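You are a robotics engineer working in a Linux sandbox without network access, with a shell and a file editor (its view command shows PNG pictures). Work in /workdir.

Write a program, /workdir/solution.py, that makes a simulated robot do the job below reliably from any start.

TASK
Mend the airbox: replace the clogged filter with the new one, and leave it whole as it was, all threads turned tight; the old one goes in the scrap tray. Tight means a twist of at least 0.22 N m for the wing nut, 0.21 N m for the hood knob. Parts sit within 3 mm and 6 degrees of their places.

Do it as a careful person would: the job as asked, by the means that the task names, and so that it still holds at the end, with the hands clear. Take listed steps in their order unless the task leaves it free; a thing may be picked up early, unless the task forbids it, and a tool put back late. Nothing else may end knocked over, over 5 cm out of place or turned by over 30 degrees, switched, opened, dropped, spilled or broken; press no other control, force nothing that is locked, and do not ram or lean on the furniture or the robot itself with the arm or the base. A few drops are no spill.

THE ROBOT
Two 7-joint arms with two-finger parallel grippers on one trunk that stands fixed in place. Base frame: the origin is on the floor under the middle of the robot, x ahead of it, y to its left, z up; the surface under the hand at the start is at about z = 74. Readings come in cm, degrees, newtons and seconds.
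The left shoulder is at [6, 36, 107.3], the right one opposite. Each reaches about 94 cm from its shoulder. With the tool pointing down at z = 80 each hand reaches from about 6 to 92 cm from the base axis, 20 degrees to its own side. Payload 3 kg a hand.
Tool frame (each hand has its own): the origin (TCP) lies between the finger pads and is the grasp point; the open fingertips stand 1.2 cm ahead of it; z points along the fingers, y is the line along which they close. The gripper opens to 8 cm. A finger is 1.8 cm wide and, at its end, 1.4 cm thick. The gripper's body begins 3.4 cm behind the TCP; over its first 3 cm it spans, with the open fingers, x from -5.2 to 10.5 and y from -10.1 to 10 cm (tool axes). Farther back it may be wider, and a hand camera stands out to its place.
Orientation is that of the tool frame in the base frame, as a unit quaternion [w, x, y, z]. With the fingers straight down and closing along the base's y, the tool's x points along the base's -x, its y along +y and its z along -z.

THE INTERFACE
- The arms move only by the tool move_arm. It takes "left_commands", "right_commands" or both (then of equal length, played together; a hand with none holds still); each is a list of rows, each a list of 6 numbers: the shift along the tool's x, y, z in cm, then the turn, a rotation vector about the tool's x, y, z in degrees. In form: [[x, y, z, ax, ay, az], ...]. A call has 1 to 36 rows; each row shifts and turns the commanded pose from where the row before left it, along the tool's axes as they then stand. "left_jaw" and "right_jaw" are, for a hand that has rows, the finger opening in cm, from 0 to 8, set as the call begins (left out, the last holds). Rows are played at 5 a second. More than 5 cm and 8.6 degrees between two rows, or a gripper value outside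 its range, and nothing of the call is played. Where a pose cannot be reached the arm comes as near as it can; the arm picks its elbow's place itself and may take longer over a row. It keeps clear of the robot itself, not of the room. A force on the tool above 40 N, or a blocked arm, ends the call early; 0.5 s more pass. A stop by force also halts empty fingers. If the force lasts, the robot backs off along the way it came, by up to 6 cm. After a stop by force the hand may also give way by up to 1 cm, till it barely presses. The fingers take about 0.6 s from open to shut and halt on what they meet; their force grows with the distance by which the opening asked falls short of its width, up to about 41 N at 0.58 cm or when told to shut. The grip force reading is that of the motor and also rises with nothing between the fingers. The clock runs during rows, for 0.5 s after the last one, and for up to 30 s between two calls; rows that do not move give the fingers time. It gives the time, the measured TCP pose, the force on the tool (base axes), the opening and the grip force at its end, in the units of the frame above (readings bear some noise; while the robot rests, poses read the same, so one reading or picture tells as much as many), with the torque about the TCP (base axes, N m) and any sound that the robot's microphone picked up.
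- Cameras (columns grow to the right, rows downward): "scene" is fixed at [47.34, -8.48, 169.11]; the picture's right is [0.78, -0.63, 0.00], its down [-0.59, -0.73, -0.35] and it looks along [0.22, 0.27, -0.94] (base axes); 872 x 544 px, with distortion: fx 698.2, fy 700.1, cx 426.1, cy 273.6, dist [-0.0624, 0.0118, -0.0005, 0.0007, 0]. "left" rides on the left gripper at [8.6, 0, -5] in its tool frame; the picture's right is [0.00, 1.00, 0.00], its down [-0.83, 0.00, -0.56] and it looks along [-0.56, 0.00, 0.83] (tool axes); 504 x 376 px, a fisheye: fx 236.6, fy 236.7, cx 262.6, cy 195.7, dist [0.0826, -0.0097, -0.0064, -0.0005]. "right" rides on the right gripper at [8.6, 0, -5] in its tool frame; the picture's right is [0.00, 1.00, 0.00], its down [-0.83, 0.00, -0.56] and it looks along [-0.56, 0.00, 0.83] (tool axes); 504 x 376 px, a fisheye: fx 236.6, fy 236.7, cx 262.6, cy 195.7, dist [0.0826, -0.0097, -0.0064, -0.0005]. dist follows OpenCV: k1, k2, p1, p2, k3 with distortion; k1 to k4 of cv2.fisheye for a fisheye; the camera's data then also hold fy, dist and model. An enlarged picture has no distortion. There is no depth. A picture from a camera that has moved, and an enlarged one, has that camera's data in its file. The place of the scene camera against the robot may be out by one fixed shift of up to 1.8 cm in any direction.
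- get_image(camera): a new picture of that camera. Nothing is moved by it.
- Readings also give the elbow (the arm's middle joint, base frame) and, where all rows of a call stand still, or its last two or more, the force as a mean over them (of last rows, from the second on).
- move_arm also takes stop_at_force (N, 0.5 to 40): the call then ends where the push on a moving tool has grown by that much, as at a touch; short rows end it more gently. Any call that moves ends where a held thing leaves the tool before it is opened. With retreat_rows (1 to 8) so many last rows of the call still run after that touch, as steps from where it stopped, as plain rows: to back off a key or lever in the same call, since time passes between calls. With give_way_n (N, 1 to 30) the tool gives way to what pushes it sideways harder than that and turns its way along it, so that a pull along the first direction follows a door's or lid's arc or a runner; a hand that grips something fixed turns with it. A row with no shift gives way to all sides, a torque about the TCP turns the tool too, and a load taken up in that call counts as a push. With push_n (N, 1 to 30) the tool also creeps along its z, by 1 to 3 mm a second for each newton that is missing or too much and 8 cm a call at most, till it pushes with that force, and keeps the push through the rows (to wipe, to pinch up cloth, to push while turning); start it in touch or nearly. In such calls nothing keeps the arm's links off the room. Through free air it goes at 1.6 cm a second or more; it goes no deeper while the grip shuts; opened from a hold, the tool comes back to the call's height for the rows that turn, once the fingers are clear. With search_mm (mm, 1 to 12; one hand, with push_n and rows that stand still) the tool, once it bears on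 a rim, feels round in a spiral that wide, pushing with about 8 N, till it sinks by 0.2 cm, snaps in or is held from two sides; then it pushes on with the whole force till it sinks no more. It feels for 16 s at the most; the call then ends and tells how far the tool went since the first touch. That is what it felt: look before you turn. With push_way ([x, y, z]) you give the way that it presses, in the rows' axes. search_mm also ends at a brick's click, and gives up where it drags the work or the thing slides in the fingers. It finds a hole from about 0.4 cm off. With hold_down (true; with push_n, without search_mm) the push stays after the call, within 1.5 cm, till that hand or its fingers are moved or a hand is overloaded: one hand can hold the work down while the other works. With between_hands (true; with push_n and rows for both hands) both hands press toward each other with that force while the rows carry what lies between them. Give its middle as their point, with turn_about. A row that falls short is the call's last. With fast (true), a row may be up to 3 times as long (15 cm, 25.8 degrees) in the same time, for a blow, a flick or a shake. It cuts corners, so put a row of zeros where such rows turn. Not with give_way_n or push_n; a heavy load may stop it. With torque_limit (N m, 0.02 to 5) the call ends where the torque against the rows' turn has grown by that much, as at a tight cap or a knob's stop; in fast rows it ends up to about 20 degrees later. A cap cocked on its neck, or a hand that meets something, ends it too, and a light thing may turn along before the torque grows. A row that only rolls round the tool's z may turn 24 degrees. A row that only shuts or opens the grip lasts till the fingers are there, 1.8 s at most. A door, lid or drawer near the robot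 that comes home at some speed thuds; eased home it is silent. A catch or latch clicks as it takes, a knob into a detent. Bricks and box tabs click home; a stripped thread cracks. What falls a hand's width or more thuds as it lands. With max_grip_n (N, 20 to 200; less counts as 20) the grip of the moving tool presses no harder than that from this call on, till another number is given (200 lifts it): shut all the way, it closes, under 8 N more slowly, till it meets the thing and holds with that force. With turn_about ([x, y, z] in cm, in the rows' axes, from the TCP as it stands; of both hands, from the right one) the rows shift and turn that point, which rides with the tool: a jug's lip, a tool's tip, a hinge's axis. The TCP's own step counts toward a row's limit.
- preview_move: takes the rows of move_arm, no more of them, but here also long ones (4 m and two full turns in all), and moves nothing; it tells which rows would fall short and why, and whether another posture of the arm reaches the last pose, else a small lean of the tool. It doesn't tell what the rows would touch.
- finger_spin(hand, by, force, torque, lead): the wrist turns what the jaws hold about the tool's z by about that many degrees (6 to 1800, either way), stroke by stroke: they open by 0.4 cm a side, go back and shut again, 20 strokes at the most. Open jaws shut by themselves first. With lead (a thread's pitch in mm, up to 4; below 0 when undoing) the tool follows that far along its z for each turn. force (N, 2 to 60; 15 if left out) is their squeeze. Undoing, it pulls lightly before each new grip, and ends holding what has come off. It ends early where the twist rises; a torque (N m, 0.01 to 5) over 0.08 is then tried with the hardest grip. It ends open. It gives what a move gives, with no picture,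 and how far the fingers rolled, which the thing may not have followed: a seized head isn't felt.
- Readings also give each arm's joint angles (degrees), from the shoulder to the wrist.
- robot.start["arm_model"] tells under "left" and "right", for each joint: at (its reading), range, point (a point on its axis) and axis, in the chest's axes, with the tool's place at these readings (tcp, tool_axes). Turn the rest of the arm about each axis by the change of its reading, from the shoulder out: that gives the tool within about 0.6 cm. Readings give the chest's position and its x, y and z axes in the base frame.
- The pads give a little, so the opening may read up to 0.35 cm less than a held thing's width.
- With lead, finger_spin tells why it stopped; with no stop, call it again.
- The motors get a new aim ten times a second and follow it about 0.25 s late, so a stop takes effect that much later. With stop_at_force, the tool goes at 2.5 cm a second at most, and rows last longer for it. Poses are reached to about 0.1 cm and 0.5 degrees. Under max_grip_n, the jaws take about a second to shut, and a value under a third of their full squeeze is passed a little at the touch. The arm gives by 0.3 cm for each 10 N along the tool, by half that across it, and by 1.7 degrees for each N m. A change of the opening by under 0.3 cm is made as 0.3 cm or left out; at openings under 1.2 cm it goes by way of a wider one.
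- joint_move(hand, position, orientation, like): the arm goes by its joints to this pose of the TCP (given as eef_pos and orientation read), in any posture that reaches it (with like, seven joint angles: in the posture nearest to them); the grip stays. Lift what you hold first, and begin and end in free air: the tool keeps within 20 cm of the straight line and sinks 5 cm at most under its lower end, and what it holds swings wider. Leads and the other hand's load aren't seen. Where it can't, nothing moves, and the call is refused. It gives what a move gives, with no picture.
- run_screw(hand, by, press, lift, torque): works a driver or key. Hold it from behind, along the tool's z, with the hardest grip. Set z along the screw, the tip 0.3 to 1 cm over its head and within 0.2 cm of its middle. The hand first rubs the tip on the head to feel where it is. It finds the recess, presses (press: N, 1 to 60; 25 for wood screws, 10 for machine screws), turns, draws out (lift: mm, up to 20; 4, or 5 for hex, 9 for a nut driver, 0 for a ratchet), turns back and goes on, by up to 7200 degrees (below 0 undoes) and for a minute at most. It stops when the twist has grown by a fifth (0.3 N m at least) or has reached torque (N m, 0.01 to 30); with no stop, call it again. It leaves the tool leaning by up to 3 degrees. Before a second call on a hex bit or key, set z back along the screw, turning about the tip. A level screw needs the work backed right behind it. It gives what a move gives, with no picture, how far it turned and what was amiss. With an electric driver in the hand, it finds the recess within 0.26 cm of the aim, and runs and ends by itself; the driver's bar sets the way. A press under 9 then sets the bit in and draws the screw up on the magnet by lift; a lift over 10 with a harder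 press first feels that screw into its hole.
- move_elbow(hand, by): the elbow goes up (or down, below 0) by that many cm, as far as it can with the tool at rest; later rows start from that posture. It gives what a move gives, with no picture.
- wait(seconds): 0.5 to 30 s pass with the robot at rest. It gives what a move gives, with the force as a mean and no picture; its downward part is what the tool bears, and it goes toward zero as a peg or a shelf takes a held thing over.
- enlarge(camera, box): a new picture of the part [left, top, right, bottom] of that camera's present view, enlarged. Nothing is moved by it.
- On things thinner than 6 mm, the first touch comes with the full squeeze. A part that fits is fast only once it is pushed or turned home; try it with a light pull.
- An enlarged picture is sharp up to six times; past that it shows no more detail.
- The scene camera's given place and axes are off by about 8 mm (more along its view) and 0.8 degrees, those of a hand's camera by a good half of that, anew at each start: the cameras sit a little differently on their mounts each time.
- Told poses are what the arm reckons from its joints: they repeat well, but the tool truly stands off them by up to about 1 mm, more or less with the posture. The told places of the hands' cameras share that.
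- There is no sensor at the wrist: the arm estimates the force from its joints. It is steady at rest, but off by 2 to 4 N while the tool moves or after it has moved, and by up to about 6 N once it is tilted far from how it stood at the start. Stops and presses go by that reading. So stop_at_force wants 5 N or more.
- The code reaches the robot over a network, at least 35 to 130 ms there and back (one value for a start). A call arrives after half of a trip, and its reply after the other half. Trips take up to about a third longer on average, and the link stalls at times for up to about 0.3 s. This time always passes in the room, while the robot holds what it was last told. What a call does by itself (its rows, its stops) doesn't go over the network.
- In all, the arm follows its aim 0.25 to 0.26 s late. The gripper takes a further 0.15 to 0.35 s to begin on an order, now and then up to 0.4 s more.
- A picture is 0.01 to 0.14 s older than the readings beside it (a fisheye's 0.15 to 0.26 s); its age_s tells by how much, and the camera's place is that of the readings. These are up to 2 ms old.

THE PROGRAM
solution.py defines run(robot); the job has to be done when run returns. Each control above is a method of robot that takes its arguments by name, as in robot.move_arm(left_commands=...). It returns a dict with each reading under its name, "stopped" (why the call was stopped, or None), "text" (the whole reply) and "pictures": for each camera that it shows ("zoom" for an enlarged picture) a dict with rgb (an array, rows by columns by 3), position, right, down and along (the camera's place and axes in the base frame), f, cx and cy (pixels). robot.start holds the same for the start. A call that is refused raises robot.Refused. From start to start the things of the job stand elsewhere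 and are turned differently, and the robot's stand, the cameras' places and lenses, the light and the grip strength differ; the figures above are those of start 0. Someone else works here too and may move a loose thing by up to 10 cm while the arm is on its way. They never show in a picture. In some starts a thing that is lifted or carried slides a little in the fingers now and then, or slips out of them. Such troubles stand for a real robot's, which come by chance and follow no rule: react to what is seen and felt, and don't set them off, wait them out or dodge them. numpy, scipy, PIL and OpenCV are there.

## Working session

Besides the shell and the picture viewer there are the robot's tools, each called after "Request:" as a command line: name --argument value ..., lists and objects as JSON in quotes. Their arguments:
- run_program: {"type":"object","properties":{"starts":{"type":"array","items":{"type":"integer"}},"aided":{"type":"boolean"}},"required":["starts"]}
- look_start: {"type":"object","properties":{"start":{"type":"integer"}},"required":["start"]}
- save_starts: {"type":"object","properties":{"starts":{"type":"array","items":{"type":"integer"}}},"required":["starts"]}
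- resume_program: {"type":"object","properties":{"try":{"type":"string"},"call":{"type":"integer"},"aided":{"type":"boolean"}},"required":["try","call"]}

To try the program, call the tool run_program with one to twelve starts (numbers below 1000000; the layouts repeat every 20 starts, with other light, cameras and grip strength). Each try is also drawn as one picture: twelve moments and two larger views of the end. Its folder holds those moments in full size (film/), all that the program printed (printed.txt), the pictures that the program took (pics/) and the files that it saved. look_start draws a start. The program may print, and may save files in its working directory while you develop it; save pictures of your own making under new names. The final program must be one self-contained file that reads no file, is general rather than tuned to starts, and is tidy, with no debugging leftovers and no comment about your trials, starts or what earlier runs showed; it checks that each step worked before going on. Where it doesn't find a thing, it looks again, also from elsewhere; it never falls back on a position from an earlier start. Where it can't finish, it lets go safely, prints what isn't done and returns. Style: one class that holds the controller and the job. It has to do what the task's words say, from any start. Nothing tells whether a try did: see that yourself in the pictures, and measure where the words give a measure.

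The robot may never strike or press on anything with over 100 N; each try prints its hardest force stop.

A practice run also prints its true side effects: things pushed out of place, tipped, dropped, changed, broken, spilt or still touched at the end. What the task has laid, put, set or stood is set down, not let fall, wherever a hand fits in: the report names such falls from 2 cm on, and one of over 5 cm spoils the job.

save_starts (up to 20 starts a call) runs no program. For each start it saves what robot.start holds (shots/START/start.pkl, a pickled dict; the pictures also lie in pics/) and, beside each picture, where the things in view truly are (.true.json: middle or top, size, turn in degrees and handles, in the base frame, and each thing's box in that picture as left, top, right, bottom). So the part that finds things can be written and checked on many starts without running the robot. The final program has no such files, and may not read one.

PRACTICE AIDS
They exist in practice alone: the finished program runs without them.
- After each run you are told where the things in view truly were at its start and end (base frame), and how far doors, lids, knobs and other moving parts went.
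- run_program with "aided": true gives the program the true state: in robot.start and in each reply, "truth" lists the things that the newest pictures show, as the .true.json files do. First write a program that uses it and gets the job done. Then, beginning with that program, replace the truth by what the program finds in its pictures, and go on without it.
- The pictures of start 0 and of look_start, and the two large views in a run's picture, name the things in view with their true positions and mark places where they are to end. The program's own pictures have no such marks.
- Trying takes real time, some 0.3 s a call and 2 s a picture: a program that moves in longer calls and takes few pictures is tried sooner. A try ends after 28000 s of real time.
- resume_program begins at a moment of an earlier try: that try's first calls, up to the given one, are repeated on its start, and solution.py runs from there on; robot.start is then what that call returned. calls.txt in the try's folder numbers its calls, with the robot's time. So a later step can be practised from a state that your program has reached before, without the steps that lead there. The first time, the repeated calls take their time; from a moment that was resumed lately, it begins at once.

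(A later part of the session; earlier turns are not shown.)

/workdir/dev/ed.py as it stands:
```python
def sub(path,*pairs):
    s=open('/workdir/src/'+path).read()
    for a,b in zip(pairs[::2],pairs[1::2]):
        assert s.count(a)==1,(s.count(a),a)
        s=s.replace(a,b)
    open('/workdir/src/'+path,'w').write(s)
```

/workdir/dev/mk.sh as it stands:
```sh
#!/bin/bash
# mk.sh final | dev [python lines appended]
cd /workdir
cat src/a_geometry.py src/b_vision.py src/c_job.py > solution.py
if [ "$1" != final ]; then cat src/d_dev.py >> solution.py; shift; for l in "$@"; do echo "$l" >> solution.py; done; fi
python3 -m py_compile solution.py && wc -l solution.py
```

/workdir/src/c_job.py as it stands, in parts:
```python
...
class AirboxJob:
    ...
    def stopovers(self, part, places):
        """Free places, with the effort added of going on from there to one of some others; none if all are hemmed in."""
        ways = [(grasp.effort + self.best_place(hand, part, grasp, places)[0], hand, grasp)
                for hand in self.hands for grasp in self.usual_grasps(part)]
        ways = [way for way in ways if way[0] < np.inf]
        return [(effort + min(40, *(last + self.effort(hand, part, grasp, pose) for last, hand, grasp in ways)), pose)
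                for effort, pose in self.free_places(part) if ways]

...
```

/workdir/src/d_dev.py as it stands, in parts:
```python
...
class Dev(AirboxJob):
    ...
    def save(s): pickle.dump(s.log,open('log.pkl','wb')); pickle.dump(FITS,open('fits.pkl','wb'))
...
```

```bash
cd /workdir; sed -n 481,830p src/c_job.py
```

```text
            if (room.min() < min(room[0], radius) - 0.3 or self.floor(path).max() > self.floor(centre)
                    or abs(x + 5) > 13 or abs(y) > 40):
                continue
            for hand, beside, yaw, lean in itertools.product(self.hands, (0, -0.55, 0.55, -1, 1), range(0, 360, 30),
                                                             (0, -10, -20, 20, 40)):
                aim = np.r_[apply(track, np.array([-radius - 1.7, beside * radius, 0])), yaw, lean, 0]
                yield (max(0, 10 - room[-1]) + 0.3 * (x + 18) + 3 * abs(beside) - self.floor(path[-1]) + height,
                       (hand, self.aim_for(hand, tool_pose(aim)), 9 * track[:3, 0]))

    def best_push(self, part):
        """The easiest push in which the fingers meet the part and the hand meets nothing else."""
        def added(push):
            hand, aim, stroke = push
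            grasp = make_grasp('rough', inv(part.pose) @ tool_pose(aim), 0, 0, slack=0.2)
            poses = [frame(share * stroke) @ part.pose for share in (0, 0.3, 0.6, 1)]
            gaps = np.array([hand_gaps(inv(part.pose) @ pose @ grasp.pose, 0, part.shape.points) for pose in poses[:3]])
            if gaps[0].min() < 0.2 or gaps[:, :2].min() > -0.25:
                return np.inf
            return max(self.effort(hand, part, grasp, pose) for pose in poses)

        return None if self.over_airbox(part.pose) else self.easiest(self.pushes(part), added)[1]

    # Handling

    def held(self, hand):
        """The pose of the held part."""
        return self.measured(hand) @ inv(hand.grasp.pose)

    def pick(self, hand, part, grasp):
        tool = part.pose @ grasp.pose
        aim = self.aim_for(hand, tool)
        top = max(highest(part.shape, part.pose), self.board[2, 3] + STUD_TIP * self.over_airbox(part.pose))
        self.failed_tools.append(tool)
        self.travel(hand, drawn_back(aim, (top + 3 - aim[2]) / max(-tool[2, 2], 0.7)), grasp.opening)
        match, pose = fit([self.look(hand, part, part.pose)], part.shape, [part.pose], (0.3, 0.3, 0.05, 0.5, 0.5, 3),
                          self.bodies_near(part, aim))
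        if match < 0.75 * GOOD_MATCH or norm(pose[:3, 3] - part.pose[:3, 3]) > 0.35:
            raise InterruptedError(f'the {part.name} is no longer where it was')
        self.approach(hand, aim)
        self.grip(hand, part, grasp)
        self.failed_tools.pop()

    def push_out(self, part):
        """Push a part to where there is more room; tells whether there was a way."""
        push = self.best_push(part)
        if push:
            hand, aim, stroke = push
            self.travel(hand, drawn_back(aim, 5), 0)
            self.approach(hand, aim)
            part.pose = None
            self.move(hand, np.r_[aim[:3] + stroke, aim[3:]], pace=0.4, stop_at_force=TOUCH + 2)
        return bool(push)

    def approach(self, hand, aim):
        self.settle(hand)
        if self.move(hand, aim, pace=0.4, stop_at_force=TOUCH + 2) and norm(hand.aim[:3] - aim[:3]) > 0.4:
            raise InterruptedError('the hand touched something on its way in')
        self.settle(hand)

    def grip(self, hand, part, grasp):
        """Close the fingers, which draw the part into their middle."""
        width = self.set_jaws(hand, 0)
        if width < EMPTY or abs(width - grasp.width) > {'usual': 0.3, 'pinch': 0.4, 'rough': np.inf}[grasp.kind]:
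            self.set_jaws(hand, grasp.opening)
            raise InterruptedError(f'the fingers did not close squarely on the {part.name}')
        pose = inv(part.pose) @ self.measured(hand)
        pose = pose @ frame((0, offset(pose, grasp.pose)[1], 0))
        hand.load, hand.grasp, part.fallen = part, make_grasp(grasp.kind, pose, width, grasp.opening, slack=0.3), False

    def release(self, hand):
        hand.load.pose, hand.load = self.held(hand), None
        self.set_jaws(hand, hand.grasp.opening)

    def lift(self, hand):
        """Draw the held part up until it is clear of the stud and of all else."""
        pose = self.held(hand)
        if self.over_airbox(pose):
            self.base_seen_by = None
        elif hand.grasp.kind != 'usual':
            self.move(hand, drawn_back(hand.aim, 2.5), pace=0.6)
        height = self.clear_height(self.measured(hand), hand.load, self.held(hand))
        self.move(hand, at_height(hand.aim, height), pace=0.6 if self.over_airbox(pose) else 2)

    def check_hold(self, hand):
        """See how the part sits in the fingers."""
        part, tool, guess = hand.load, self.measured(hand), self.held(hand)
        shot = self.look(hand, part, guess)
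        play = np.array([0.2, 0.03, 0.2, 0.7, 4, 0.7] if hand.grasp.kind == 'usual' else [0.2, 0.1, 0.2, 5, 6, 5])
        for spread in (play, 3 * play):
            match, pose = fit([shot], part.shape, [guess], spread, self.bodies_near(part, tool[:3, 3]), tool)
            if match > GOOD_MATCH:
                hand.grasp.pose = inv(pose) @ tool
                return

    def lower(self, hand, goal):
        """Lower the held part toward a pose until it touches; gives the aim at which it would be there."""
        self.check_hold(hand)
        aim = self.aim_for(hand, goal @ hand.grasp.pose)
        self.move(hand, at_height(aim, max(hand.aim[2], aim[2] + 0.8)), pace=0.5)
        self.settle(hand)
        if hand.aim[2] < aim[2] + 2 or not self.move(hand, at_height(aim, aim[2] + 1.8), pace=0.4, stop_at_force=TOUCH):
            self.move(hand, at_height(aim, aim[2] - 0.6), pace=0.15, stop_at_force=TOUCH)
        return aim

    def seat(self, hand, goal):
        """Thread the held part over the stud, feeling round for the way in; tells whether it went home."""
        part = hand.load
        self.travel(hand, self.aim_for(hand, frame([*goal[:2, 3], self.board[2, 3] + STUD_TIP + 1.2], yaw_of(goal))
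                                       @ hand.grasp.pose))
        for reach, way in [(0, 0)] + [(0.23, way) for way in (0, 180, 60, 240, 120, 300)]:
            aim = self.lower(hand, frame(apply(frame(yaw=way), np.array([reach, 0, 0]))) @ goal)
            if hand.aim[2] > aim[2] + 0.12:
                self.move(hand, at_height(hand.aim, aim[2] - 0.6), pace=0.1, stop_at_force=2 * TOUCH)
            short = hand.aim[2] - aim[2]
            if short < 0.2 or part is self.nut and goal[2, 3] + short < self.board[2, 3] + STUD_TIP - 0.6:
                self.release(hand)
                return True
            self.move(hand, at_height(hand.aim, hand.aim[2] + 0.9), pace=0.3)
        self.lift(hand)
        return False

    def put(self, hand, goal, leeway=0.6):
        """Set the held part down, unless it meets something higher up; tells whether it did."""
        self.travel(hand, self.aim_for(hand, frame((0, 0, 4)) @ goal @ hand.grasp.pose))
        if self.lower(hand, goal)[2] > hand.aim[2] - leeway:
            self.release(hand)
            return True
        self.blocked_spots.append(goal[:3, 3])
        return False

    def set_down(self, hand):
        """Stand the held part on a free place of the board or, if this hand cannot, lay it there as best it can."""
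        part = hand.load
        for leeway in (0.6, 0.6, 2, np.inf):
            if not hand.load:
                return
            hand.grasp.slack, free = leeway / 2, self.free_places(part)
            for places in (free, self.lying(part, part.pose, free), self.lying(part, self.held(hand), free)):
                goal = self.best_place(hand, part, hand.grasp, places)[1]
                if goal is not None:
                    self.put(hand, goal, leeway)
                    break

    def hand_over(self, giver):
        """Pass the held part to the other hand, which can then stand it upright; gives the hand that holds it."""
        taker, part, seconds = self.other(giver), giver.load, self.second_grasps(giver.load)
        if self.best_second(giver.grasp, seconds)[1]:
            self.park(taker)
            self.park(giver)
            self.check_hold(giver)
        grasp = self.best_second(giver.grasp, seconds)[1]
        if not grasp:
            return giver
        self.set_jaws(taker, grasp.opening)
        giver.stuck = taker.stuck = True
        try:
            if any(self.swing(giver, pose @ giver.grasp.pose, MEETING_JOINTS)
                   and self.swing(taker, pose @ grasp.pose @ frame((0, 0, -10)), MEETING_JOINTS)
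                   for pose in self.meetings(giver, part, grasp)):
                part.pose = self.held(giver)
                self.approach(taker, np.r_[(part.pose @ grasp.pose)[:3, 3], taker.aim[3:]])
                self.grip(taker, part, grasp)
                self.release(giver)
        except InterruptedError as trouble:
            if not self.loaded():
                raise
            print(f'The {part.name} was not handed over: {trouble}.')
        finally:
            for hand in sorted(self.hands, key=lambda hand: bool(hand.load)):
                self.move(hand, drawn_back(hand.aim, 6), pace=1.5, must_arrive=False)
        self.park(giver)
        self.park(taker)
        return self.loaded()

    def meetings(self, giver, part, grasp):
        """Poses of the held part at which the hands face each other, first those that have both point down or ahead."""
        tools = [giver.grasp.pose, grasp.pose]
        facing = np.eye(4)
        facing[:3, :3] = Rotation.align_vectors([0, giver.side, 0], tools[0][:3, 2] - tools[1][:3, 2])[0].as_matrix()
        poses = [frame((54, self.board[1, 3] - 4, 106), pitch=turn) @ facing @ frame(-part.shape.centre)
                 for turn in range(0, 360, 30)]
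        return sorted(poses, key=lambda pose: sum((pose @ tool)[:3, 2] @ [-0.5, 0, 1] + 0.3 * (pose @ tool)[0, 0]
                                                  for tool in tools))

    # Threads

    def grip_to_turn(self, hand, part, way, to_carry=False):
        """Take a part on its thread at the start of a stroke (way 1 undoes, -1 tightens); gives the stroke's end.

        The wing nut is turned by its hub, which bears more twist, and carried by its wing tips.
        """
        by_hub = part is self.nut and not to_carry
        middle = self.middle_yaw(hand, self.base.pose[:3, 3])
        first = middle - way * YAW_WINDOW
        yaw = first + way * ((way * (yaw_of(part.pose) + 90 * by_hub - first)) % part.period)
        aim = np.r_[part.pose[:2, 3], part.pose[2, 3] + part.grip, yaw, 0, 0]
        if norm(hand.aim[:3] - aim[:3]) > 0.6:
            self.travel(hand, at_height(aim, self.board[2, 3] + STUD_TIP + 3.5), part.opening)
            self.approach(hand, aim)
        else:
            self.move(hand, aim)
        self.grip(hand, part, make_grasp('usual', inv(part.pose) @ tool_pose(aim), 1.4 if by_hub else part.width,
                                         part.opening))
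        return middle + way * YAW_WINDOW

    def twist(self, hand, yaw, spin=20, **limits):
        """Turn the held part to a yaw of the hand, rising or sinking with its thread; gives the angle turned."""
        part, before = hand.load, hand.aim[3]
        foot = self.height(part)
        rise = np.clip((yaw - before) / 360 * part.pitch, min(0, part.seat - foot), max(0, part.thread_top - foot))
        self.move(hand, np.r_[part.pose[:2, 3], hand.aim[2] + rise, yaw, 0, 0], spin=spin, **limits)
        turned = hand.aim[3] - before
        part.pose = frame([*part.pose[:2, 3], part.pose[2, 3] + rise * turned / (yaw - before + 1e-9)],
                          yaw_of(part.pose) + turned)
        return turned

    def end_stroke(self, hand):
        hand.load = None
        self.set_jaws(hand, hand.grasp.opening)

    def loosen(self, hand, part):
        """Turn a part up to about the top of its thread."""
        while self.height(part) < part.thread_top - 0.01:
            self.twist(hand, self.grip_to_turn(hand, part, 1))
            self.end_stroke(hand)

    def take_off_thread(self, hand, part):
        """Turn a part off the last of its thread and keep hold of it."""
        to_go = 360 * max(part.thread_top - self.height(part), 0) / part.pitch + 300
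        while to_go > -1500:
            to_go -= self.twist(hand, self.grip_to_turn(hand, part, 1, to_carry=True))
            if to_go <= 0 and self.comes_free(hand, self.hood if part is self.knob else self.plate):
                return
            self.end_stroke(hand)
        raise InterruptedError(f'the {part.name} does not come off its thread')

    def comes_free(self, hand, below):
        """Lift the held part a little; if the part below rises with it, lower it again."""
        start, heights = hand.aim, []
        for rise in (0, 0.5):
            self.move(hand, at_height(start, start[2] + rise), pace=0.15)
            _, pose = fit([self.look(hand, below, below.pose)], below.shape, [below.pose],
                          (0.1, 0.1, 0.25, 0.3, 0.3, 2), self.bodies_near(below, start))
            heights.append(pose[2, 3])
        if heights[1] - heights[0] < 0.17:
            return True
        self.move(hand, start, pace=0.15)
        return False

    def screw_down(self, hand, part, most):
        """Turn a part down its thread, by `most` degrees at most; tells whether the twist rose to tight."""
        while most > 0:
            end = self.grip_to_turn(hand, part, -1)
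            near_seat = self.height(part) < part.seat + 0.2
            most += self.twist(hand, end, spin=8 if near_seat else 20, torque_limit=0.45)
            while hand.aim[3] > end + 7 and self.reading(hand, 'torque')[2] < TIGHT:
                most += self.twist(hand, hand.aim[3] - 7)
            tight = self.reading(hand, 'torque')[2] >= TIGHT
            self.end_stroke(hand)
            if tight:
                return True
        return False

    # Seeing

    def picture(self, camera):
        self.call('wait', seconds=0.5)
        return self.call('get_image', camera=camera)['pictures'][camera]

    def fingers(self, hand):
        tool, half = self.measured(hand), self.reading(hand, 'grip_width') / 2
        return [(FINGER, tool @ frame(yaw=turn) @ frame((0, half, 0))) for turn in (0, 180)]

    def zoom(self, hand, centre, radius):
        """An enlarged shot of a ball's worth of space."""
        self.call('wait', seconds=0.5)
        camera = self.measured(hand) @ hand.mount @ hand.camera_error
        pixels = project(hand.lens, camera, centre + radius * np.r_[camera[:3, :2].T, -camera[:3, :2].T])
        size = np.array(hand.lens['rgb'].shape[1::-1]) - 1
        half = np.clip(np.ptp(pixels, axis=0).max() / 2, 42, size[1] // 2)
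        middle = np.clip((pixels.min(0) + pixels.max(0)) / 2, half, size - half)
        box = [int(edge) for edge in np.r_[middle - half, middle + half]]
        picture = self.call('enlarge', camera=hand.name, box=box)['pictures']['zoom']
        told = self.measured(hand) @ hand.mount
        return make_shot(picture, told @ hand.camera_error @ inv(told) @ camera_pose(picture), self.fingers(hand))

    def look(self, hand, thing, pose):
        return self.zoom(hand, apply(pose, thing.shape.centre), thing.shape.radius + 1.2)

    def above(self, hand, place, height, yaw):
        """An aim over a place, or as near to that as the arm reaches."""
        aim = np.r_[place[:2], self.board[2, 3] + height, yaw, 0, 0]
        back = hand.shoulder[:2] - aim[:2]
        aim[:2] += back / norm(back) * 1.1 * max(0, self.stretch(hand, tool_pose(aim)) + 1)
        return aim

    def views(self, hand, thing, pose, height=17.5):
        """Two shots from different sides of a thing that is expected at a pose, from where it is least hidden."""
        centre = apply(pose, thing.shape.centre)
        points, others = apply(pose, thing.shape.points), self.bodies_near(thing, centre)
        middle, height = self.middle_yaw(hand, centre), max(height, points[:, 2].max() - self.board[2, 3] + 3)
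        aims = [self.above(hand, centre, height, yaw) for yaw in range(-225, 226, 45) if abs(yaw - middle) < YAW_WINDOW]
        costs = [np.mean(hidden((tool_pose(aim) @ hand.mount)[:3, 3], points, others)) + abs(aim[3]) / 400
                 for aim in aims]
        pair = min(((a, b) for a, b in itertools.combinations(range(len(aims)), 2) if 2 <= b - a <= 4),
                   key=lambda pair: costs[pair[0]] + costs[pair[1]])
        shots = []
        for index in sorted(pair, key=lambda index: abs(aims[index][3] - hand.aim[3])):
            self.travel(hand, aims[index], 8)
            shots.append(self.zoom(hand, self.base.pose[:3, 3] + [0, 0, height / 2 - 4], height / 2 + 0.8)
                         if self.over_airbox(pose) else self.look(hand, thing, pose))
        return shots

    def recognise(self, thing, shots, guesses, spread):
        """(match, pose) of a thing in some shots. It cannot be sunk into anything; nearly level counts as level."""
        others = self.bodies_near(thing, guesses[0][:3, 3])
        match, pose = fit(shots, thing.shape, guesses, spread, others)
        if thing.shape is FILTER and tilt_of(pose) > 90:
            pose = pose @ frame((0, 0, 4.6), roll=180)
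        if thing.seat:
            match -= max(0, self.sunk(thing, pose) - 0.25)
        if match > GOOD_MATCH and tilt_of(pose) < 2.5:
            level = frame(apply(pose, thing.shape.centre) - thing.shape.centre, yaw_of(pose))
            on_board = abs(level[2, 3] - self.board[2, 3]) < 0.25
            level[2, 3] = self.board[2, 3] if on_board else level[2, 3]
            _, pose = fit(shots, thing.shape, [level], (0.1, 0.1, 0.005 if on_board else 0.1, 0.01, 0.01, 1), others)
        return match, pose

    def recognise_near(self, thing, shots, pose, tilt):
        guesses = [pose @ frame(yaw=turn) for turn in range(0, thing.period, 20)]
        return self.recognise(thing, shots, guesses, (0.5, 0.5, 0.4, tilt, tilt, 6))

    def recognise_lying(self, thing, shots, place, spread):
        """(match, pose) for each way in which a thing may lie near a place: flat, propped up, or on top of another."""
        floor = self.board[2, 3] if thing is self.tray else self.floor(place)
        for rise, play, tilt in ((0, 0.1, 3), (0.5, 0.4, 10), (2, 0.5, 8)):
            for rest in thing.rests:
                guesses = [frame([*place[:2], floor + rise], turn) @ rest for turn in range(0, 360, 24)]
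                yield self.recognise(thing, shots, guesses, (spread, spread, play, tilt, tilt, 6))

    def locate_base(self, hand, shots):
        """See where the base stands within the play of its nest."""
        match, pose = fit(shots, BASE, [self.board @ frame(yaw=90)], (0.15, 0.15, 0.005, 0.01, 0.01, 0.05),
                          self.bodies_near(self.base, self.board[:3, 3]))
        if match > GOOD_MATCH:
            self.base.pose, self.base_seen_by = pose, hand

    def find(self, thing):
        """Note where a thing is now; the search goes on until a match is beyond doubt."""
        thing.last_seen = thing.last_seen if thing.pose is None else thing.pose
```

```bash
cd /workdir; sed -n 831,1103p src/c_job.py
```

```text
        match, pose = best_of(self.sightings(thing), SURE_MATCH)
        if match < GOOD_MATCH:
            raise InterruptedError(f'the {thing.name} was not found')
        if thing.last_seen is not None and (inv(thing.last_seen) @ pose)[0, 0] < 0:
            pose = pose @ frame(yaw=180)
        thing.pose = pose
        return True

    def sightings(self, thing):
        """(match, pose) from close by: where a thing was, and then wherever else something like it shows."""
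        if thing.pose is not None:
            yield self.confirm(thing, thing.pose)
        searches = [self.search_board(thing), self.search_airbox(thing)]
        if thing.last_seen is not None and norm(offset(self.base.pose, thing.last_seen)[:2]) < 4:
            searches.reverse()
        for match, pose in itertools.chain(*searches):
            if match > GOOD_MATCH:
                yield self.confirm(thing, pose)

    def confirm(self, thing, pose):
        """(match, pose) of a thing in two views of a pose at which it is expected."""
        hand = self.nearest_hand(pose[:3, 3])
        shots = self.views(hand, thing, pose)
        trials = (self.recognise_near(thing, shots, pose, tilt) for tilt in (3, 9))
        if not self.over_airbox(pose):
            otherwise = self.recognise_lying(thing, shots, apply(pose, thing.shape.centre), 0.5)
            return best_of(itertools.chain(trials, otherwise), CLEAR_MATCH)
        sighting = best_of(trials, CLEAR_MATCH)
        if sighting[0] > GOOD_MATCH:
            thing.pose = sighting[1]
            self.locate_base(hand, shots)
        return sighting

    def search_board(self, thing):
        """(match, pose) for whatever has a thing's colour, seen from high over each area of the board."""
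        last = self.board if thing.last_seen is None else thing.last_seen
        stations = [apply(self.board, np.array([x, y, 0])) for x in (-12, 0) for y in (-20, 0, 20)]
        spread = 0.5 + 0.1 * thing.shape.radius
        for station in sorted(stations, key=lambda station: norm(station - [2, 0, 0] - last[:3, 3])):
            hand = self.nearest_hand(station)
            self.travel(hand, self.above(hand, station, 28, 0), 8)
            shots = [(spot, self.zoom(hand, spot, thing.shape.radius + 3 * spread))
                     for spot in self.likely_spots(hand, thing)]
            for spot, shot in shots:
                yield best_of(self.recognise_lying(thing, [shot], spot, spread), CLEAR_MATCH)

    def search_airbox(self, thing):
        """(match, pose) of a part on the airbox: on the stud, or else anyhow on top of what is there."""
        if not thing.seat:
            return
        seated = self.base.pose @ frame((0, 0, thing.thread_top or thing.seat))
        shots = self.views(self.nearest_hand(seated[:3, 3]), thing, seated, 24)
        yield self.recognise_near(thing, shots, seated, 5)
        for _ in range(2):
            guesses = best_tinted(shots, thing, [self.askew_on_airbox(thing) for _ in range(5000)], 150,
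                                  self.board_grid((-9, 9), (-12, 12)))
            _, pose = self.recognise(thing, shots, guesses, (0.5, 0.5, 0.4, 6, 6, 8))
            yield self.recognise_near(thing, shots, pose, 8)

    def askew_on_airbox(self, part):
        """A guess by chance at how a part has landed on the airbox; the small ones may have tumbled."""
        x, y, z, yaw, pitch, roll = self.chance.uniform(-1, 1, 6)
        rest = part.rests[self.chance.integers(len(part.rests)) if part.thread_top and z > 0 else 0]
        centre = [3 * x, 2 * y, part.seat + part.shape.centre[2] + (0.2 + 0.3 * z) * part.shape.radius]
        return (self.base.pose @ frame(centre, 0, 25 * pitch, 25 * roll) @ frame(yaw=180 * yaw)
                @ frame(-apply(rest, part.shape.centre)) @ rest)

    def board_grid(self, xs, ys):
        x, y = np.meshgrid(np.arange(*xs, 0.25), np.arange(*ys, 0.25))
        return apply(self.board, np.dstack([x, y, 0 * x]))

    def likely_spots(self, hand, thing):
        picture, grid = self.picture(hand.name), self.board_grid((-26, 13), (-42, 42))
        levels = self.floor(grid) - self.board[2, 3]
        grid[..., 2] += levels + min(thing.shape.centre[2], 3)
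        bodies = [(other.shape, other.pose) for other in self.standing(thing, self.tray)] + self.fingers(hand)
        return tinted_spots(picture, camera_pose(picture) @ hand.camera_error, grid, levels, bodies, thing)

    def sight_hood(self):
        """The rough pose of the hood, from any camera that shows it."""
        foot = self.board[2, 3] + self.hood.seat
        for camera in ('scene', 'right', 'left'):
            picture = self.picture(camera)
            for pixel in red_patches(picture)[:3]:
                place = point_seen(picture, pixel, foot + 4.5)
                hand = max(self.hands, key=lambda hand: norm(hand.shoulder - place))
                if self.stretch(hand, tool_pose([*place, 0, 0, 0])) > 15:
                    continue
                self.travel(hand, self.above(hand, place, 28, 0), 8)
                guesses = [frame([*place[:2], foot], turn) for turn in range(0, 180, 20)]
                match, pose = fit([self.zoom(hand, place, 11)], HOOD, guesses, (1.6, 1.6, 0.6, 0.5, 0.5, 5), [])
                if match > GOOD_MATCH:
                    return frame([*pose[:2, 3], foot], yaw_of(pose))
        for hand in self.hands:
            self.park(hand)
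        raise InterruptedError('no camera shows the hood')

    def sight_leaflet(self, hand):
        """Points just before the leaflet, which leans back from the front edge of what is white behind the board."""
        self.travel(hand, self.above(hand, self.board[:3, 3], 28, 0), 8)
        picture, table = self.picture(hand.name), self.board_grid((11, 24), (-42, 42)) - [0, 0, 1.4]
        camera = camera_pose(picture) @ hand.camera_error
        board = np.median(tints_at(picture, camera, self.board_grid((-15, 8), (-30, 30))), axis=(0, 1))
        white = norm(tints_at(picture, camera, table) - board - PAPER_TINT, axis=2) < 0.45
        _, patches = cv2.connectedComponents(np.uint8(white))
        white &= patches == np.bincount(patches[white], minlength=1).argmax()
        foot = table[np.arange(len(table)), white.argmax(1)][white.any(1)][::4]
        return np.vstack([foot + [height / 2 - 0.7, 0, height] for height in range(27)])

    def orbit(self, hand, pose):
        """Shots of the hood from all sides, at two heights."""
        centre, shots = apply(pose, HOOD.centre), []
        toward = hand.shoulder - centre
        place = centre + 4 * toward / norm(toward)
        for turn, height in ((-115, 27), (-60, 20), (0, 27), (60, 20), (115, 24)):
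            self.travel(hand, self.above(hand, place, height, self.middle_yaw(hand, place) + turn * hand.side), 8)
            shots.append(self.zoom(hand, centre, 8.5))
        return shots

    def feel_hood_top(self, hand, pose):
        """The height of the hood's top, touched with a fingertip on either side of the knob."""
        middle = self.middle_yaw(hand, pose[:3, 3])
        aim = np.r_[pose[:2, 3], pose[2, 3] + 7.9 + 1.2, middle + wrap(yaw_of(pose) + 90 - middle, 180), 0, 0]
        self.travel(hand, at_height(aim, aim[2] + 4.5), 4.8)
        if not self.move(hand, at_height(aim, aim[2] - 2.5), pace=0.2, stop_at_force=TOUCH):
            raise InterruptedError('the hood was not felt')
        return self.measured(hand)[2, 3] - 1.2

    # Moving

    def make_hand(self, name, side):
        hand = SimpleNamespace(name=name, side=side, shoulder=SHOULDER * [1, -side, 1], load=None, grasp=None,
                               stuck=False, camera_error=np.eye(4), lens=self.robot.start['pictures'][name])
        hand.ordered = self.measured(hand)
        hand.aim = self.aim_for(hand, hand.ordered)
        hand.mount = inv(hand.ordered) @ camera_pose(hand.lens)
        return hand

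    def call(self, control, **arguments):
        reply = getattr(self.robot, control)(**arguments)
        if 'left_eef_pos' in reply:
            self.readings = reply
        return reply

    def reading(self, hand, name):
        return self.readings[f'{hand.name}_{name}']

    def measured(self, hand):
        pose = frame(self.reading(hand, 'eef_pos'))
        pose[:3, :3] = Rotation.from_quat(np.roll(self.reading(hand, 'orientation'), -1)).as_matrix()
        return pose

    def set_jaws(self, hand, opening):
        self.call('move_arm', **{f'{hand.name}_commands': [[0] * 6], f'{hand.name}_jaw': opening})
        return self.reading(hand, 'grip_width')

    def move(self, hand, aim, pace=3.5, spin=8, opening=None, must_arrive=True, **limits):
        """Go straight to an aim, by `pace` cm and `spin` degrees a row at most; tells whether a limit stopped it."""
        start, change = hand.aim, aim - hand.aim
        count = np.ceil(max(norm(change[:3]) / pace, norm(change[3:]) / spin, 1))
        if norm(change[:3]) > 0.07 * count or norm(start[4:]) + norm(aim[4:]) > 0.4:
            count = max(count, np.ceil(norm(change[3:]) / 8))
        if opening is not None:
            limits[f'{hand.name}_jaw'] = opening
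        way = start + np.outer(np.arange(1, count + 1) / count, change)
        for first in range(0, len(way), 36):
            rows = []
            for hand.aim in way[first:first + 36]:
                rows.append(np.round(offset(hand.ordered, tool_pose(hand.aim)), 2).tolist())
                hand.ordered = hand.ordered @ nudge(rows[-1])
            stopped = self.call('move_arm', **{f'{hand.name}_commands': rows}, **limits)['stopped']
            tool = self.measured(hand)
            missed = norm(offset(tool, hand.ordered) / [1, 1, 1, 4, 4, 4]) > 1.2
            if stopped or missed:
                turn = Rotation.from_matrix(tool[:3, :3])
                nearest = min([start, *way], key=lambda point: (
                    turn.inv() * Rotation.from_matrix(tool_pose(point)[:3, :3])).magnitude())
                hand.ordered, hand.aim = tool, aim_of(tool, nearest[3])
            self.check_load(hand, stopped)
            if stopped and any(limit in limits for limit in ('stop_at_force', 'torque_limit')):
                return True
            if stopped or missed and must_arrive:
                hand.stuck = True
                raise InterruptedError(f'the {hand.name} arm did not get through ({stopped or "it fell short"})')
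        return False

    def swing(self, hand, tool, joints):
        """Go by the joints to a pose, in the posture nearest to a given one; tells whether the arm could."""
        try:
            reply = self.call('joint_move', hand=hand.name, position=tool[:3, 3].tolist(),
                              orientation=np.roll(Rotation.from_matrix(tool[:3, :3]).as_quat(), 1).tolist(),
                              like=joints)
        except self.robot.Refused:
            return False
        hand.ordered = self.measured(hand)
        hand.aim = self.aim_for(hand, hand.ordered)
        self.check_load(hand, reply['stopped'])
        return not reply['stopped']

    def check_load(self, hand, stopped):
        """Notice a part that has left the fingers."""
        part, width = hand.load, self.reading(hand, 'grip_width')
        if part and ('left the tool' in str(stopped) or width < EMPTY
                     or hand.grasp.kind == 'usual' and width < hand.grasp.width - 0.7):
            self.release(hand)
            part.last_seen, part.pose, part.fallen = part.pose, None, not part.thread_top
            raise InterruptedError(f'the {part.name} slipped out of the fingers')

    def settle(self, hand):
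        """Make up for what the arm stands off its aim."""
        for _ in range(3):
            if norm(self.measured(hand)[:3, 3] - hand.aim[:3]) > 0.08:
                hand.ordered = self.measured(hand)
                self.move(hand, hand.aim)

    def raise_elbow(self, hand):
        """Bring the elbow back over the line from shoulder to wrist, where it is clear of the room."""
        for _ in range(3):
            x, y, _ = self.wrist(hand, self.measured(hand)) - hand.shoulder
            elbow = self.reading(hand, 'elbow') - hand.shoulder
            if abs(elbow @ [-y, x, 0]) < 6 * np.hypot(x, y):
                return
            self.call('move_elbow', hand=hand.name, by=10)
            if self.reading(hand, 'elbow')[2] < hand.shoulder[2] + elbow[2] + 1:
                return

    def clear_height(self, tool, part=None, pose=None):
        """The height of the TCP at which a hand in this attitude, and a part in it, pass over everything."""
        top = max([self.board[2, 3] + STUD_TIP] + [highest(thing.shape, thing.pose) for thing in self.standing(part)])
        bottom = apply(tool, hand_points(8))[:, 2].min()
        if part:
            bottom = min(bottom, lowest(part.shape, pose))
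        return top + 1.2 + tool[2, 3] - bottom

    def rise(self, hand, aim):
        """Go up to where the hand can pass over everything on its way to an aim; gives that height."""
        tools = [tool_pose(point) for point in np.linspace(hand.aim, aim, 4)]
        height = max(self.clear_height(tool, hand.load, tool @ inv(hand.grasp.pose) if hand.load else None)
                     for tool in tools)
        if hand.aim[2] < height - 4 and not hand.load and norm(hand.aim[4:]) > 10:
            self.move(hand, drawn_back(hand.aim, 4), pace=1.5, must_arrive=False)
        if hand.aim[2] < height - 0.3:
            self.move(hand, at_height(hand.aim, height), pace=2, must_arrive=hand.aim[2] < height - 4)
        self.raise_elbow(hand)
        return height

    def parking(self, hand):
        return np.array([42, self.board[1, 3] / 2 - 42 * hand.side, 108, 0, 0, 0])

    def park(self, hand):
        """Go out of the way by the joints, which also unwinds the arm. The tool may sag on such a move."""
        aim = self.parking(hand)
        if norm(hand.aim - aim) > 3 or hand.stuck:
            height = self.rise(hand, aim) + 6
            if hand.aim[2] < height - 1:
                start = self.above(hand, hand.aim, height - self.board[2, 3], hand.aim[3])
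                self.move(hand, np.r_[start[:3], hand.aim[3:]], must_arrive=False)
            if not self.swing(hand, tool_pose(aim), PARKED_JOINTS):
                self.move(hand, aim)
            hand.stuck = False

    def travel(self, hand, aim, opening=None):
        """With the other hand out of the way, pass over everything to an aim and feel the way down to it."""
        self.park(self.other(hand))
        height = max(self.rise(hand, aim), aim[2])
        self.move(hand, at_height(aim, height), pace=2.5 if hand.load else 3.5, opening=opening)
        self.raise_elbow(hand)
        if height > aim[2] + 0.01 and self.move(hand, aim, pace=0.5, stop_at_force=TOUCH + 4):
            raise InterruptedError('the hand touched something on its way down')


def run(robot):
    AirboxJob(robot).run()
```

```bash
cd /workdir; python3 - <<'E'
exec(open('/workdir/dev/ed.py').read())
sub('c_job.py','"""Free places, with the effort added of going on from there to one of some others; none if all are hemmed in."""','"""Free places, with the added effort of going on from there to some others; none if all are hemmed in."""')
E
dev/mk.sh final; awk 'length>120{print FILENAME": "FNR": "length}' solution.py; python3 -m pyflakes solution.py 2>&1 | head; 
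python3 - <<'E'
import ast,re
src=open('/workdir/solution.py').read()
t=ast.parse(src)
names=[n.name for n in ast.walk(t) if isinstance(n,(ast.FunctionDef,ast.ClassDef))]
for n in t.body:
    if isinstance(n,ast.Assign):
        for x in ast.walk(n.targets[0]):
            if isinstance(x,ast.Name): names.append(x.id)
for n in names:
    c=len(re.findall(r'\b'+n+r'\b',src))
    if c<2: print('unused',n)
attrs=set(n.attr for n in ast.walk(t) if isinstance(n,ast.Attribute) and isinstance(n.ctx,ast.Store))
loads=set(n.attr for n in ast.walk(t) if isinstance(n,ast.Attribute) and isinstance(n.ctx,ast.Load))
print('stored never read',attrs-loads)
E
cp -r src dev/old/src_039
```

```text
1572 solution.py
python3.13: No module named pyflakes
unused __init__
stored never read set()
```

Request:
run_program --starts '[201,210,217,219,204,206]' --aided false

```text
start 201: the program ran to its end; ended at 1679 s after 827 calls; force stops 0; side effects: none; picture: runs/039_start201/film.png
truly, at the start (base frame, cm): new filter middle [55.6, -30.3, 77.7], turned -164.0 degrees; red airbox hood middle [50.0, -10.0, 83.5], turned -90.0 degrees; hood knob middle [50.0, -10.0, 88.4], turned -90.0 degrees; scrap tray top [52.5, 11.5, 75.8], turned -90.0 degrees; scrap tray middle [52.5, 11.5, 76.8], turned -90.0 degrees; airbox base middle [50.0, -10.0, 81.9], turned -90.0 degrees; airbox board middle [45.5, -10.0, 75.2], turned -90.0 degrees; airbox leaflet middle [73.0, -11.4, 87.3], turned -89.0 degrees
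truly, at the end (base frame, cm): new filter middle [50.1, -9.9, 81.9], turned -90.0 degrees; red airbox hood middle [50.0, -9.9, 83.5], turned -90.0 degrees; hood knob middle [50.0, -10.0, 88.4], turned -78.0 degrees; clogged filter middle [52.3, 11.4, 78.1], turned 31.0 degrees; scrap tray top [52.5, 11.5, 75.8], turned -90.0 degrees; scrap tray middle [52.5, 11.5, 76.8], turned -90.0 degrees
Done: the airbox has its new filter and is closed tight; the old filter is in the tray.

start 210: the program ran to its end; ended at 1660 s after 799 calls; force stops 0; side effects: none; picture: runs/039_start210/film.png
truly, at the start (base frame, cm): new filter middle [68.5, -7.7, 77.7], turned 99.0 degrees; red airbox hood middle [60.0, 10.0, 83.5], turned -90.0 degrees; hood knob middle [60.0, 10.0, 88.4], turned -90.0 degrees; scrap tray top [62.5, 31.5, 75.8], turned -90.0 degrees; scrap tray middle [62.5, 31.5, 76.8], turned -90.0 degrees; airbox base middle [60.0, 10.0, 81.9], turned -90.0 degrees; airbox board middle [55.5, 10.0, 75.2], turned -90.0 degrees
truly, at the end (base frame, cm): new filter middle [60.0, 9.9, 81.9], turned 90.0 degrees; filter retaining plate middle [60.0, 10.0, 84.6], turned -91.0 degrees; red airbox hood middle [60.1, 10.0, 83.5], turned -89.0 degrees; wing nut middle [60.0, 10.0, 86.1], turned -43.0 degrees; hood knob middle [60.0, 10.0, 88.4], turned 172.0 degrees; clogged filter middle [62.5, 31.5, 78.0], turned 169.0 degrees; scrap tray top [62.5, 31.5, 75.8], turned -90.0 degrees; scrap tray middle [62.5, 31.5, 76.8], turned -90.0 degrees; spark plug packet middle [53.0, -62.5, 75.0], turned -6.0 degrees
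Trying again to take off the wing nut: the wing nut slipped out of the fingers.
Trying again to put the old filter in the tray: the old filter slipped out of the fingers.
Trying again to fit the new filter: the new filter is no longer where it was.
Trying again to fit the retaining plate: the retaining plate slipped out of the fingers.
Done: the airbox has its new filter and is closed tight; the old filter is in the tray.

start 217: the program ran to its end; ended at 1476 s after 718 calls; force stops 0; side effects: none; picture: runs/039_start217/film.png
truly, at the start (base frame, cm): new filter middle [63.6, -21.1, 77.7], turned 95.0 degrees; red airbox hood middle [55.0, 5.0, 83.5], turned -90.0 degrees; hood knob middle [55.0, 5.0, 88.4], turned -90.0 degrees; scrap tray top [57.5, 26.5, 75.8], turned -90.0 degrees; scrap tray middle [57.5, 26.5, 76.8], turned -90.0 degrees; airbox base middle [55.0, 5.0, 81.9], turned -90.0 degrees; airbox leaflet middle [82.2, 9.8, 87.3], turned -91.0 degrees
truly, at the end (base frame, cm): new filter middle [55.0, 5.0, 81.9], turned 89.0 degrees; red airbox hood middle [55.0, 4.9, 83.5], turned -90.0 degrees; hood knob middle [55.0, 5.0, 88.4], turned -117.0 degrees; clogged filter middle [57.6, 26.5, 78.1], turned -150.0 degrees; scrap tray top [57.5, 26.5, 75.8], turned -90.0 degrees; scrap tray middle [57.5, 26.5, 76.8], turned -90.0 degrees; spark plug packet middle [48.0, -67.5, 75.0], turned -6.0 degrees
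Done: the airbox has its new filter and is closed tight; the old filter is in the tray.

start 219: the program ran to its end; ended at 1499 s after 725 calls; force stops 0; side effects: none; picture: runs/039_start219/film.png
truly, at the start (base frame, cm): new filter middle [59.0, -20.8, 77.7], turned 75.0 degrees; red airbox hood middle [50.0, -10.0, 83.5], turned -90.0 degrees; hood knob middle [50.0, -10.0, 88.4], turned -90.0 degrees; scrap tray top [52.5, 11.5, 75.8], turned -90.0 degrees; scrap tray middle [52.5, 11.5, 76.8], turned -90.0 degrees; airbox base middle [50.0, -10.0, 81.9], turned -90.0 degrees; airbox board middle [45.5, -10.0, 75.2], turned -90.0 degrees; airbox leaflet middle [76.3, -8.4, 87.3], turned -90.0 degrees
truly, at the end (base frame, cm): new filter middle [50.0, -10.0, 81.9], turned 89.0 degrees; red airbox hood middle [50.0, -10.1, 83.5], turned -91.0 degrees; hood knob middle [50.0, -10.0, 88.4], turned -177.0 degrees; clogged filter middle [52.7, 11.4, 78.1], turned -179.0 degrees; scrap tray top [52.5, 11.5, 75.8], turned -90.0 degrees; scrap tray middle [52.5, 11.5, 76.8], turned -90.0 degrees
Trying again to take off the wing nut: the wing nut slipped out of the fingers.
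Done: the airbox has its new filter and is closed tight; the old filter is in the tray.

start 204: the program ran to its end; ended at 1612 s after 750 calls; force stops 0; side effects: none; picture: runs/039_start204/film.png
truly, at the start (base frame, cm): new filter middle [77.3, -7.9, 77.7], turned 151.0 degrees; red airbox hood middle [70.0, 5.0, 83.5], turned -90.0 degrees; hood knob middle [70.0, 5.0, 88.4], turned -90.0 degrees; scrap tray top [72.5, 26.5, 75.8], turned -90.0 degrees; scrap tray middle [72.5, 26.5, 76.8], turned -90.0 degrees; airbox base middle [70.0, 5.0, 81.9], turned -90.0 degrees; airbox board middle [65.5, 5.0, 75.2], turned -90.0 degrees
truly, at the end (base frame, cm): new filter middle [70.1, 5.0, 81.9], turned -91.0 degrees; filter retaining plate middle [69.9, 5.0, 84.6], turned -91.0 degrees; red airbox hood middle [69.9, 5.0, 83.5], turned -91.0 degrees; wing nut middle [70.0, 5.0, 86.1], turned -57.0 degrees; hood knob middle [70.0, 5.0, 88.4], turned -4.0 degrees; clogged filter middle [72.2, 26.3, 78.1], turned 30.0 degrees; scrap tray top [72.5, 26.5, 75.8], turned -90.0 degrees
Trying again to fit the retaining plate: the retaining plate slipped out of the fingers.
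Done: the airbox has its new filter and is closed tight; the old filter is in the tray.

start 206: the program ran to its end; ended at 1578 s after 739 calls; force stops 0; side effects: none; picture: runs/039_start206/film.png
truly, at the start (base frame, cm): new filter middle [69.8, -25.5, 77.7], turned -80.0 degrees; red airbox hood middle [70.0, -10.0, 83.5], turned -90.0 degrees; hood knob middle [70.0, -10.0, 88.4], turned -90.0 degrees; scrap tray top [72.5, 11.5, 75.8], turned -90.0 degrees; scrap tray middle [72.5, 11.5, 76.8], turned -90.0 degrees; airbox base middle [70.0, -10.0, 81.9], turned -90.0 degrees; airbox board middle [65.5, -10.0, 75.2], turned -90.0 degrees
truly, at the end (base frame, cm): new filter middle [70.1, -10.0, 81.9], turned -91.0 degrees; red airbox hood middle [70.0, -10.0, 83.5], turned -90.0 degrees; hood knob middle [70.0, -10.0, 88.4], turned -130.0 degrees; clogged filter middle [72.5, 11.6, 78.1], turned -89.0 degrees; scrap tray top [72.5, 11.5, 75.8], turned -90.0 degrees
Trying again to fit the new filter: the new filter is no longer where it was.
Done: the airbox has its new filter and is closed tight; the old filter is in the tray.
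```

```bash
cd /workdir; ls runs/039_start210; ls runs/039_start210/film; cat runs/039_start210/printed.txt; tail -30 runs/039_start210/calls.txt | cut -c1-260
```

```text
calls.txt
film
film.png
pics
printed.txt
solution.py
00_0s.png
01_47s.png
02_87s.png
03_144s.png
04_244s.png
05_382s.png
06_537s.png
07_754s.png
08_958s.png
09_1180s.png
10_1379s.png
11_1660s.png
Trying again to take off the wing nut: the wing nut slipped out of the fingers.
Trying again to put the old filter in the tray: the old filter slipped out of the fingers.
Trying again to fit the new filter: the new filter is no longer where it was.
Trying again to fit the retaining plate: the retaining plate slipped out of the fingers.
Done: the airbox has its new filter and is closed tight; the old filter is in the tray.
770 1610.3 s move_arm
771 1617.0 s move_arm
772 1618.7 s move_arm
773 1622.4 s move_arm
774 1623.2 s move_arm
775 1624.0 s move_arm
776 1624.8 s move_arm
777 1625.6 s move_arm
778 1626.8 s move_arm
779 1627.8 s move_arm
780 1629.2 s move_arm
781 1630.3 s wait
782 1630.4 s enlarge
783 1633.5 s move_arm
784 1634.6 s wait
785 1634.6 s enlarge
786 1638.0 s move_arm
787 1639.0 s wait
788 1639.1 s enlarge
789 1642.2 s move_arm
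790 1643.3 s wait
791 1643.3 s enlarge
792 1648.5 s move_arm
793 1649.7 s wait
794 1649.7 s enlarge
795 1652.8 s move_arm
796 1653.9 s wait
797 1653.9 s enlarge
798 1657.7 s move_arm
799 1659.9 s joint_move
```

View /workdir/runs/039_start210/film.png

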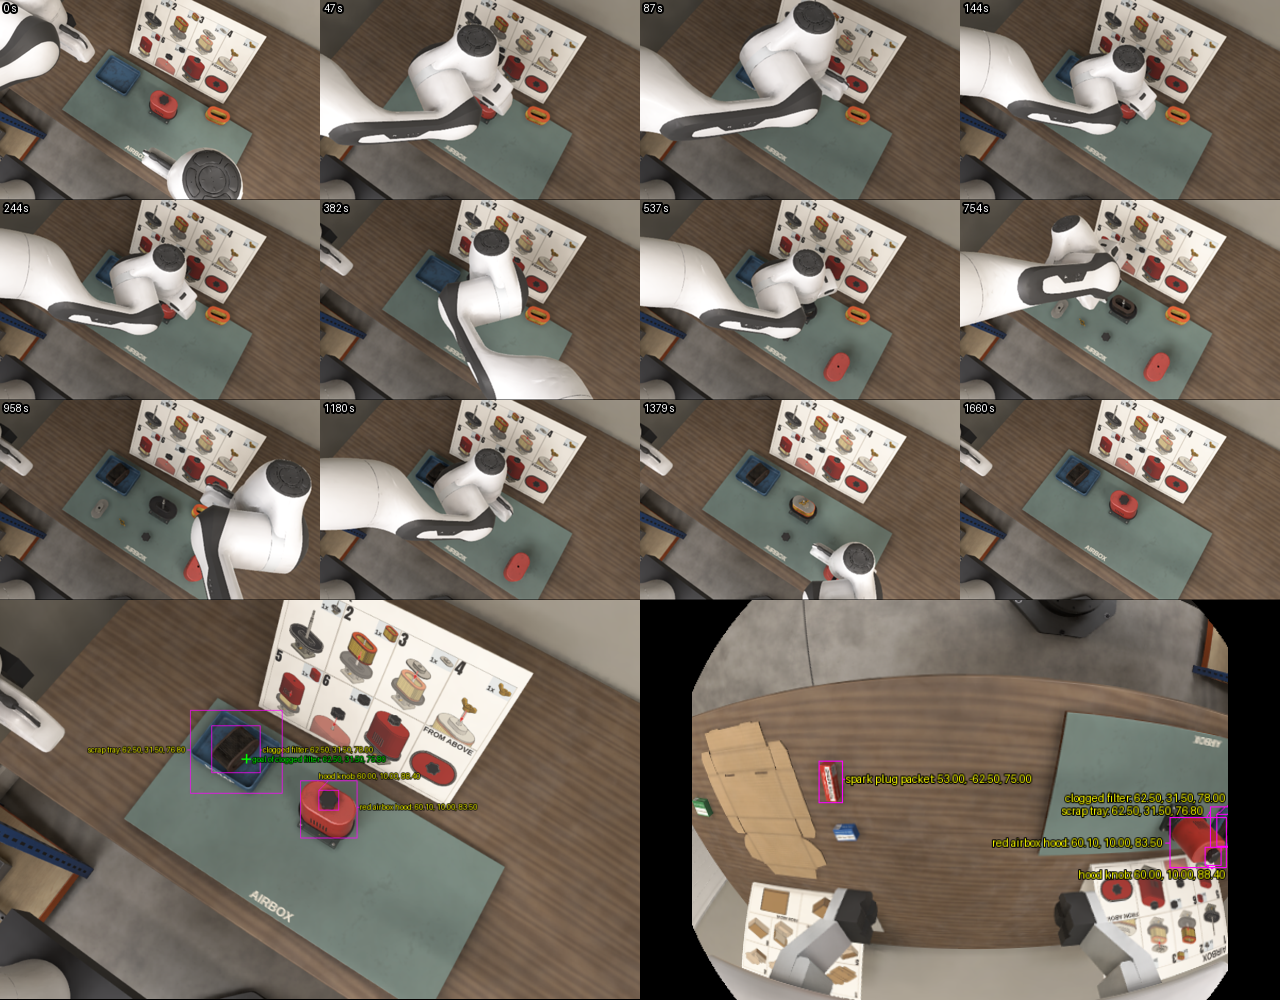

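```bash
cd /workdir; cat > dev/ends.py <<'E'
import sys,glob
from PIL import Image,ImageDraw
ims=[]
for d in sys.argv[1:]:
    for r in sorted(glob.glob('/workdir/runs/'+d)):
        f=sorted(glob.glob(r+'/film/11_*'))[0]
        im=Image.open(f).convert('RGB'); ImageDraw.Draw(im).text((5,5),r.split('/')[-1],fill=(255,255,0)); ims.append(im)
w,h=ims[0].size
c=2 if len(ims)<=6 else 3
s=min(1,1750/(c*w))
W,H=int(w*s),int(h*s)
m=Image.new('RGB',(c*W,((len(ims)+c-1)//c)*H))
for i,im in enumerate(ims): m.paste(im.resize((W,H)),((i%c)*W,(i//c)*H))
m.save('/tmp/m.png'); print(m.size,w,h)
E
python3 dev/ends.py '039_*'
```

```text
(1280, 1200) 640 400
```

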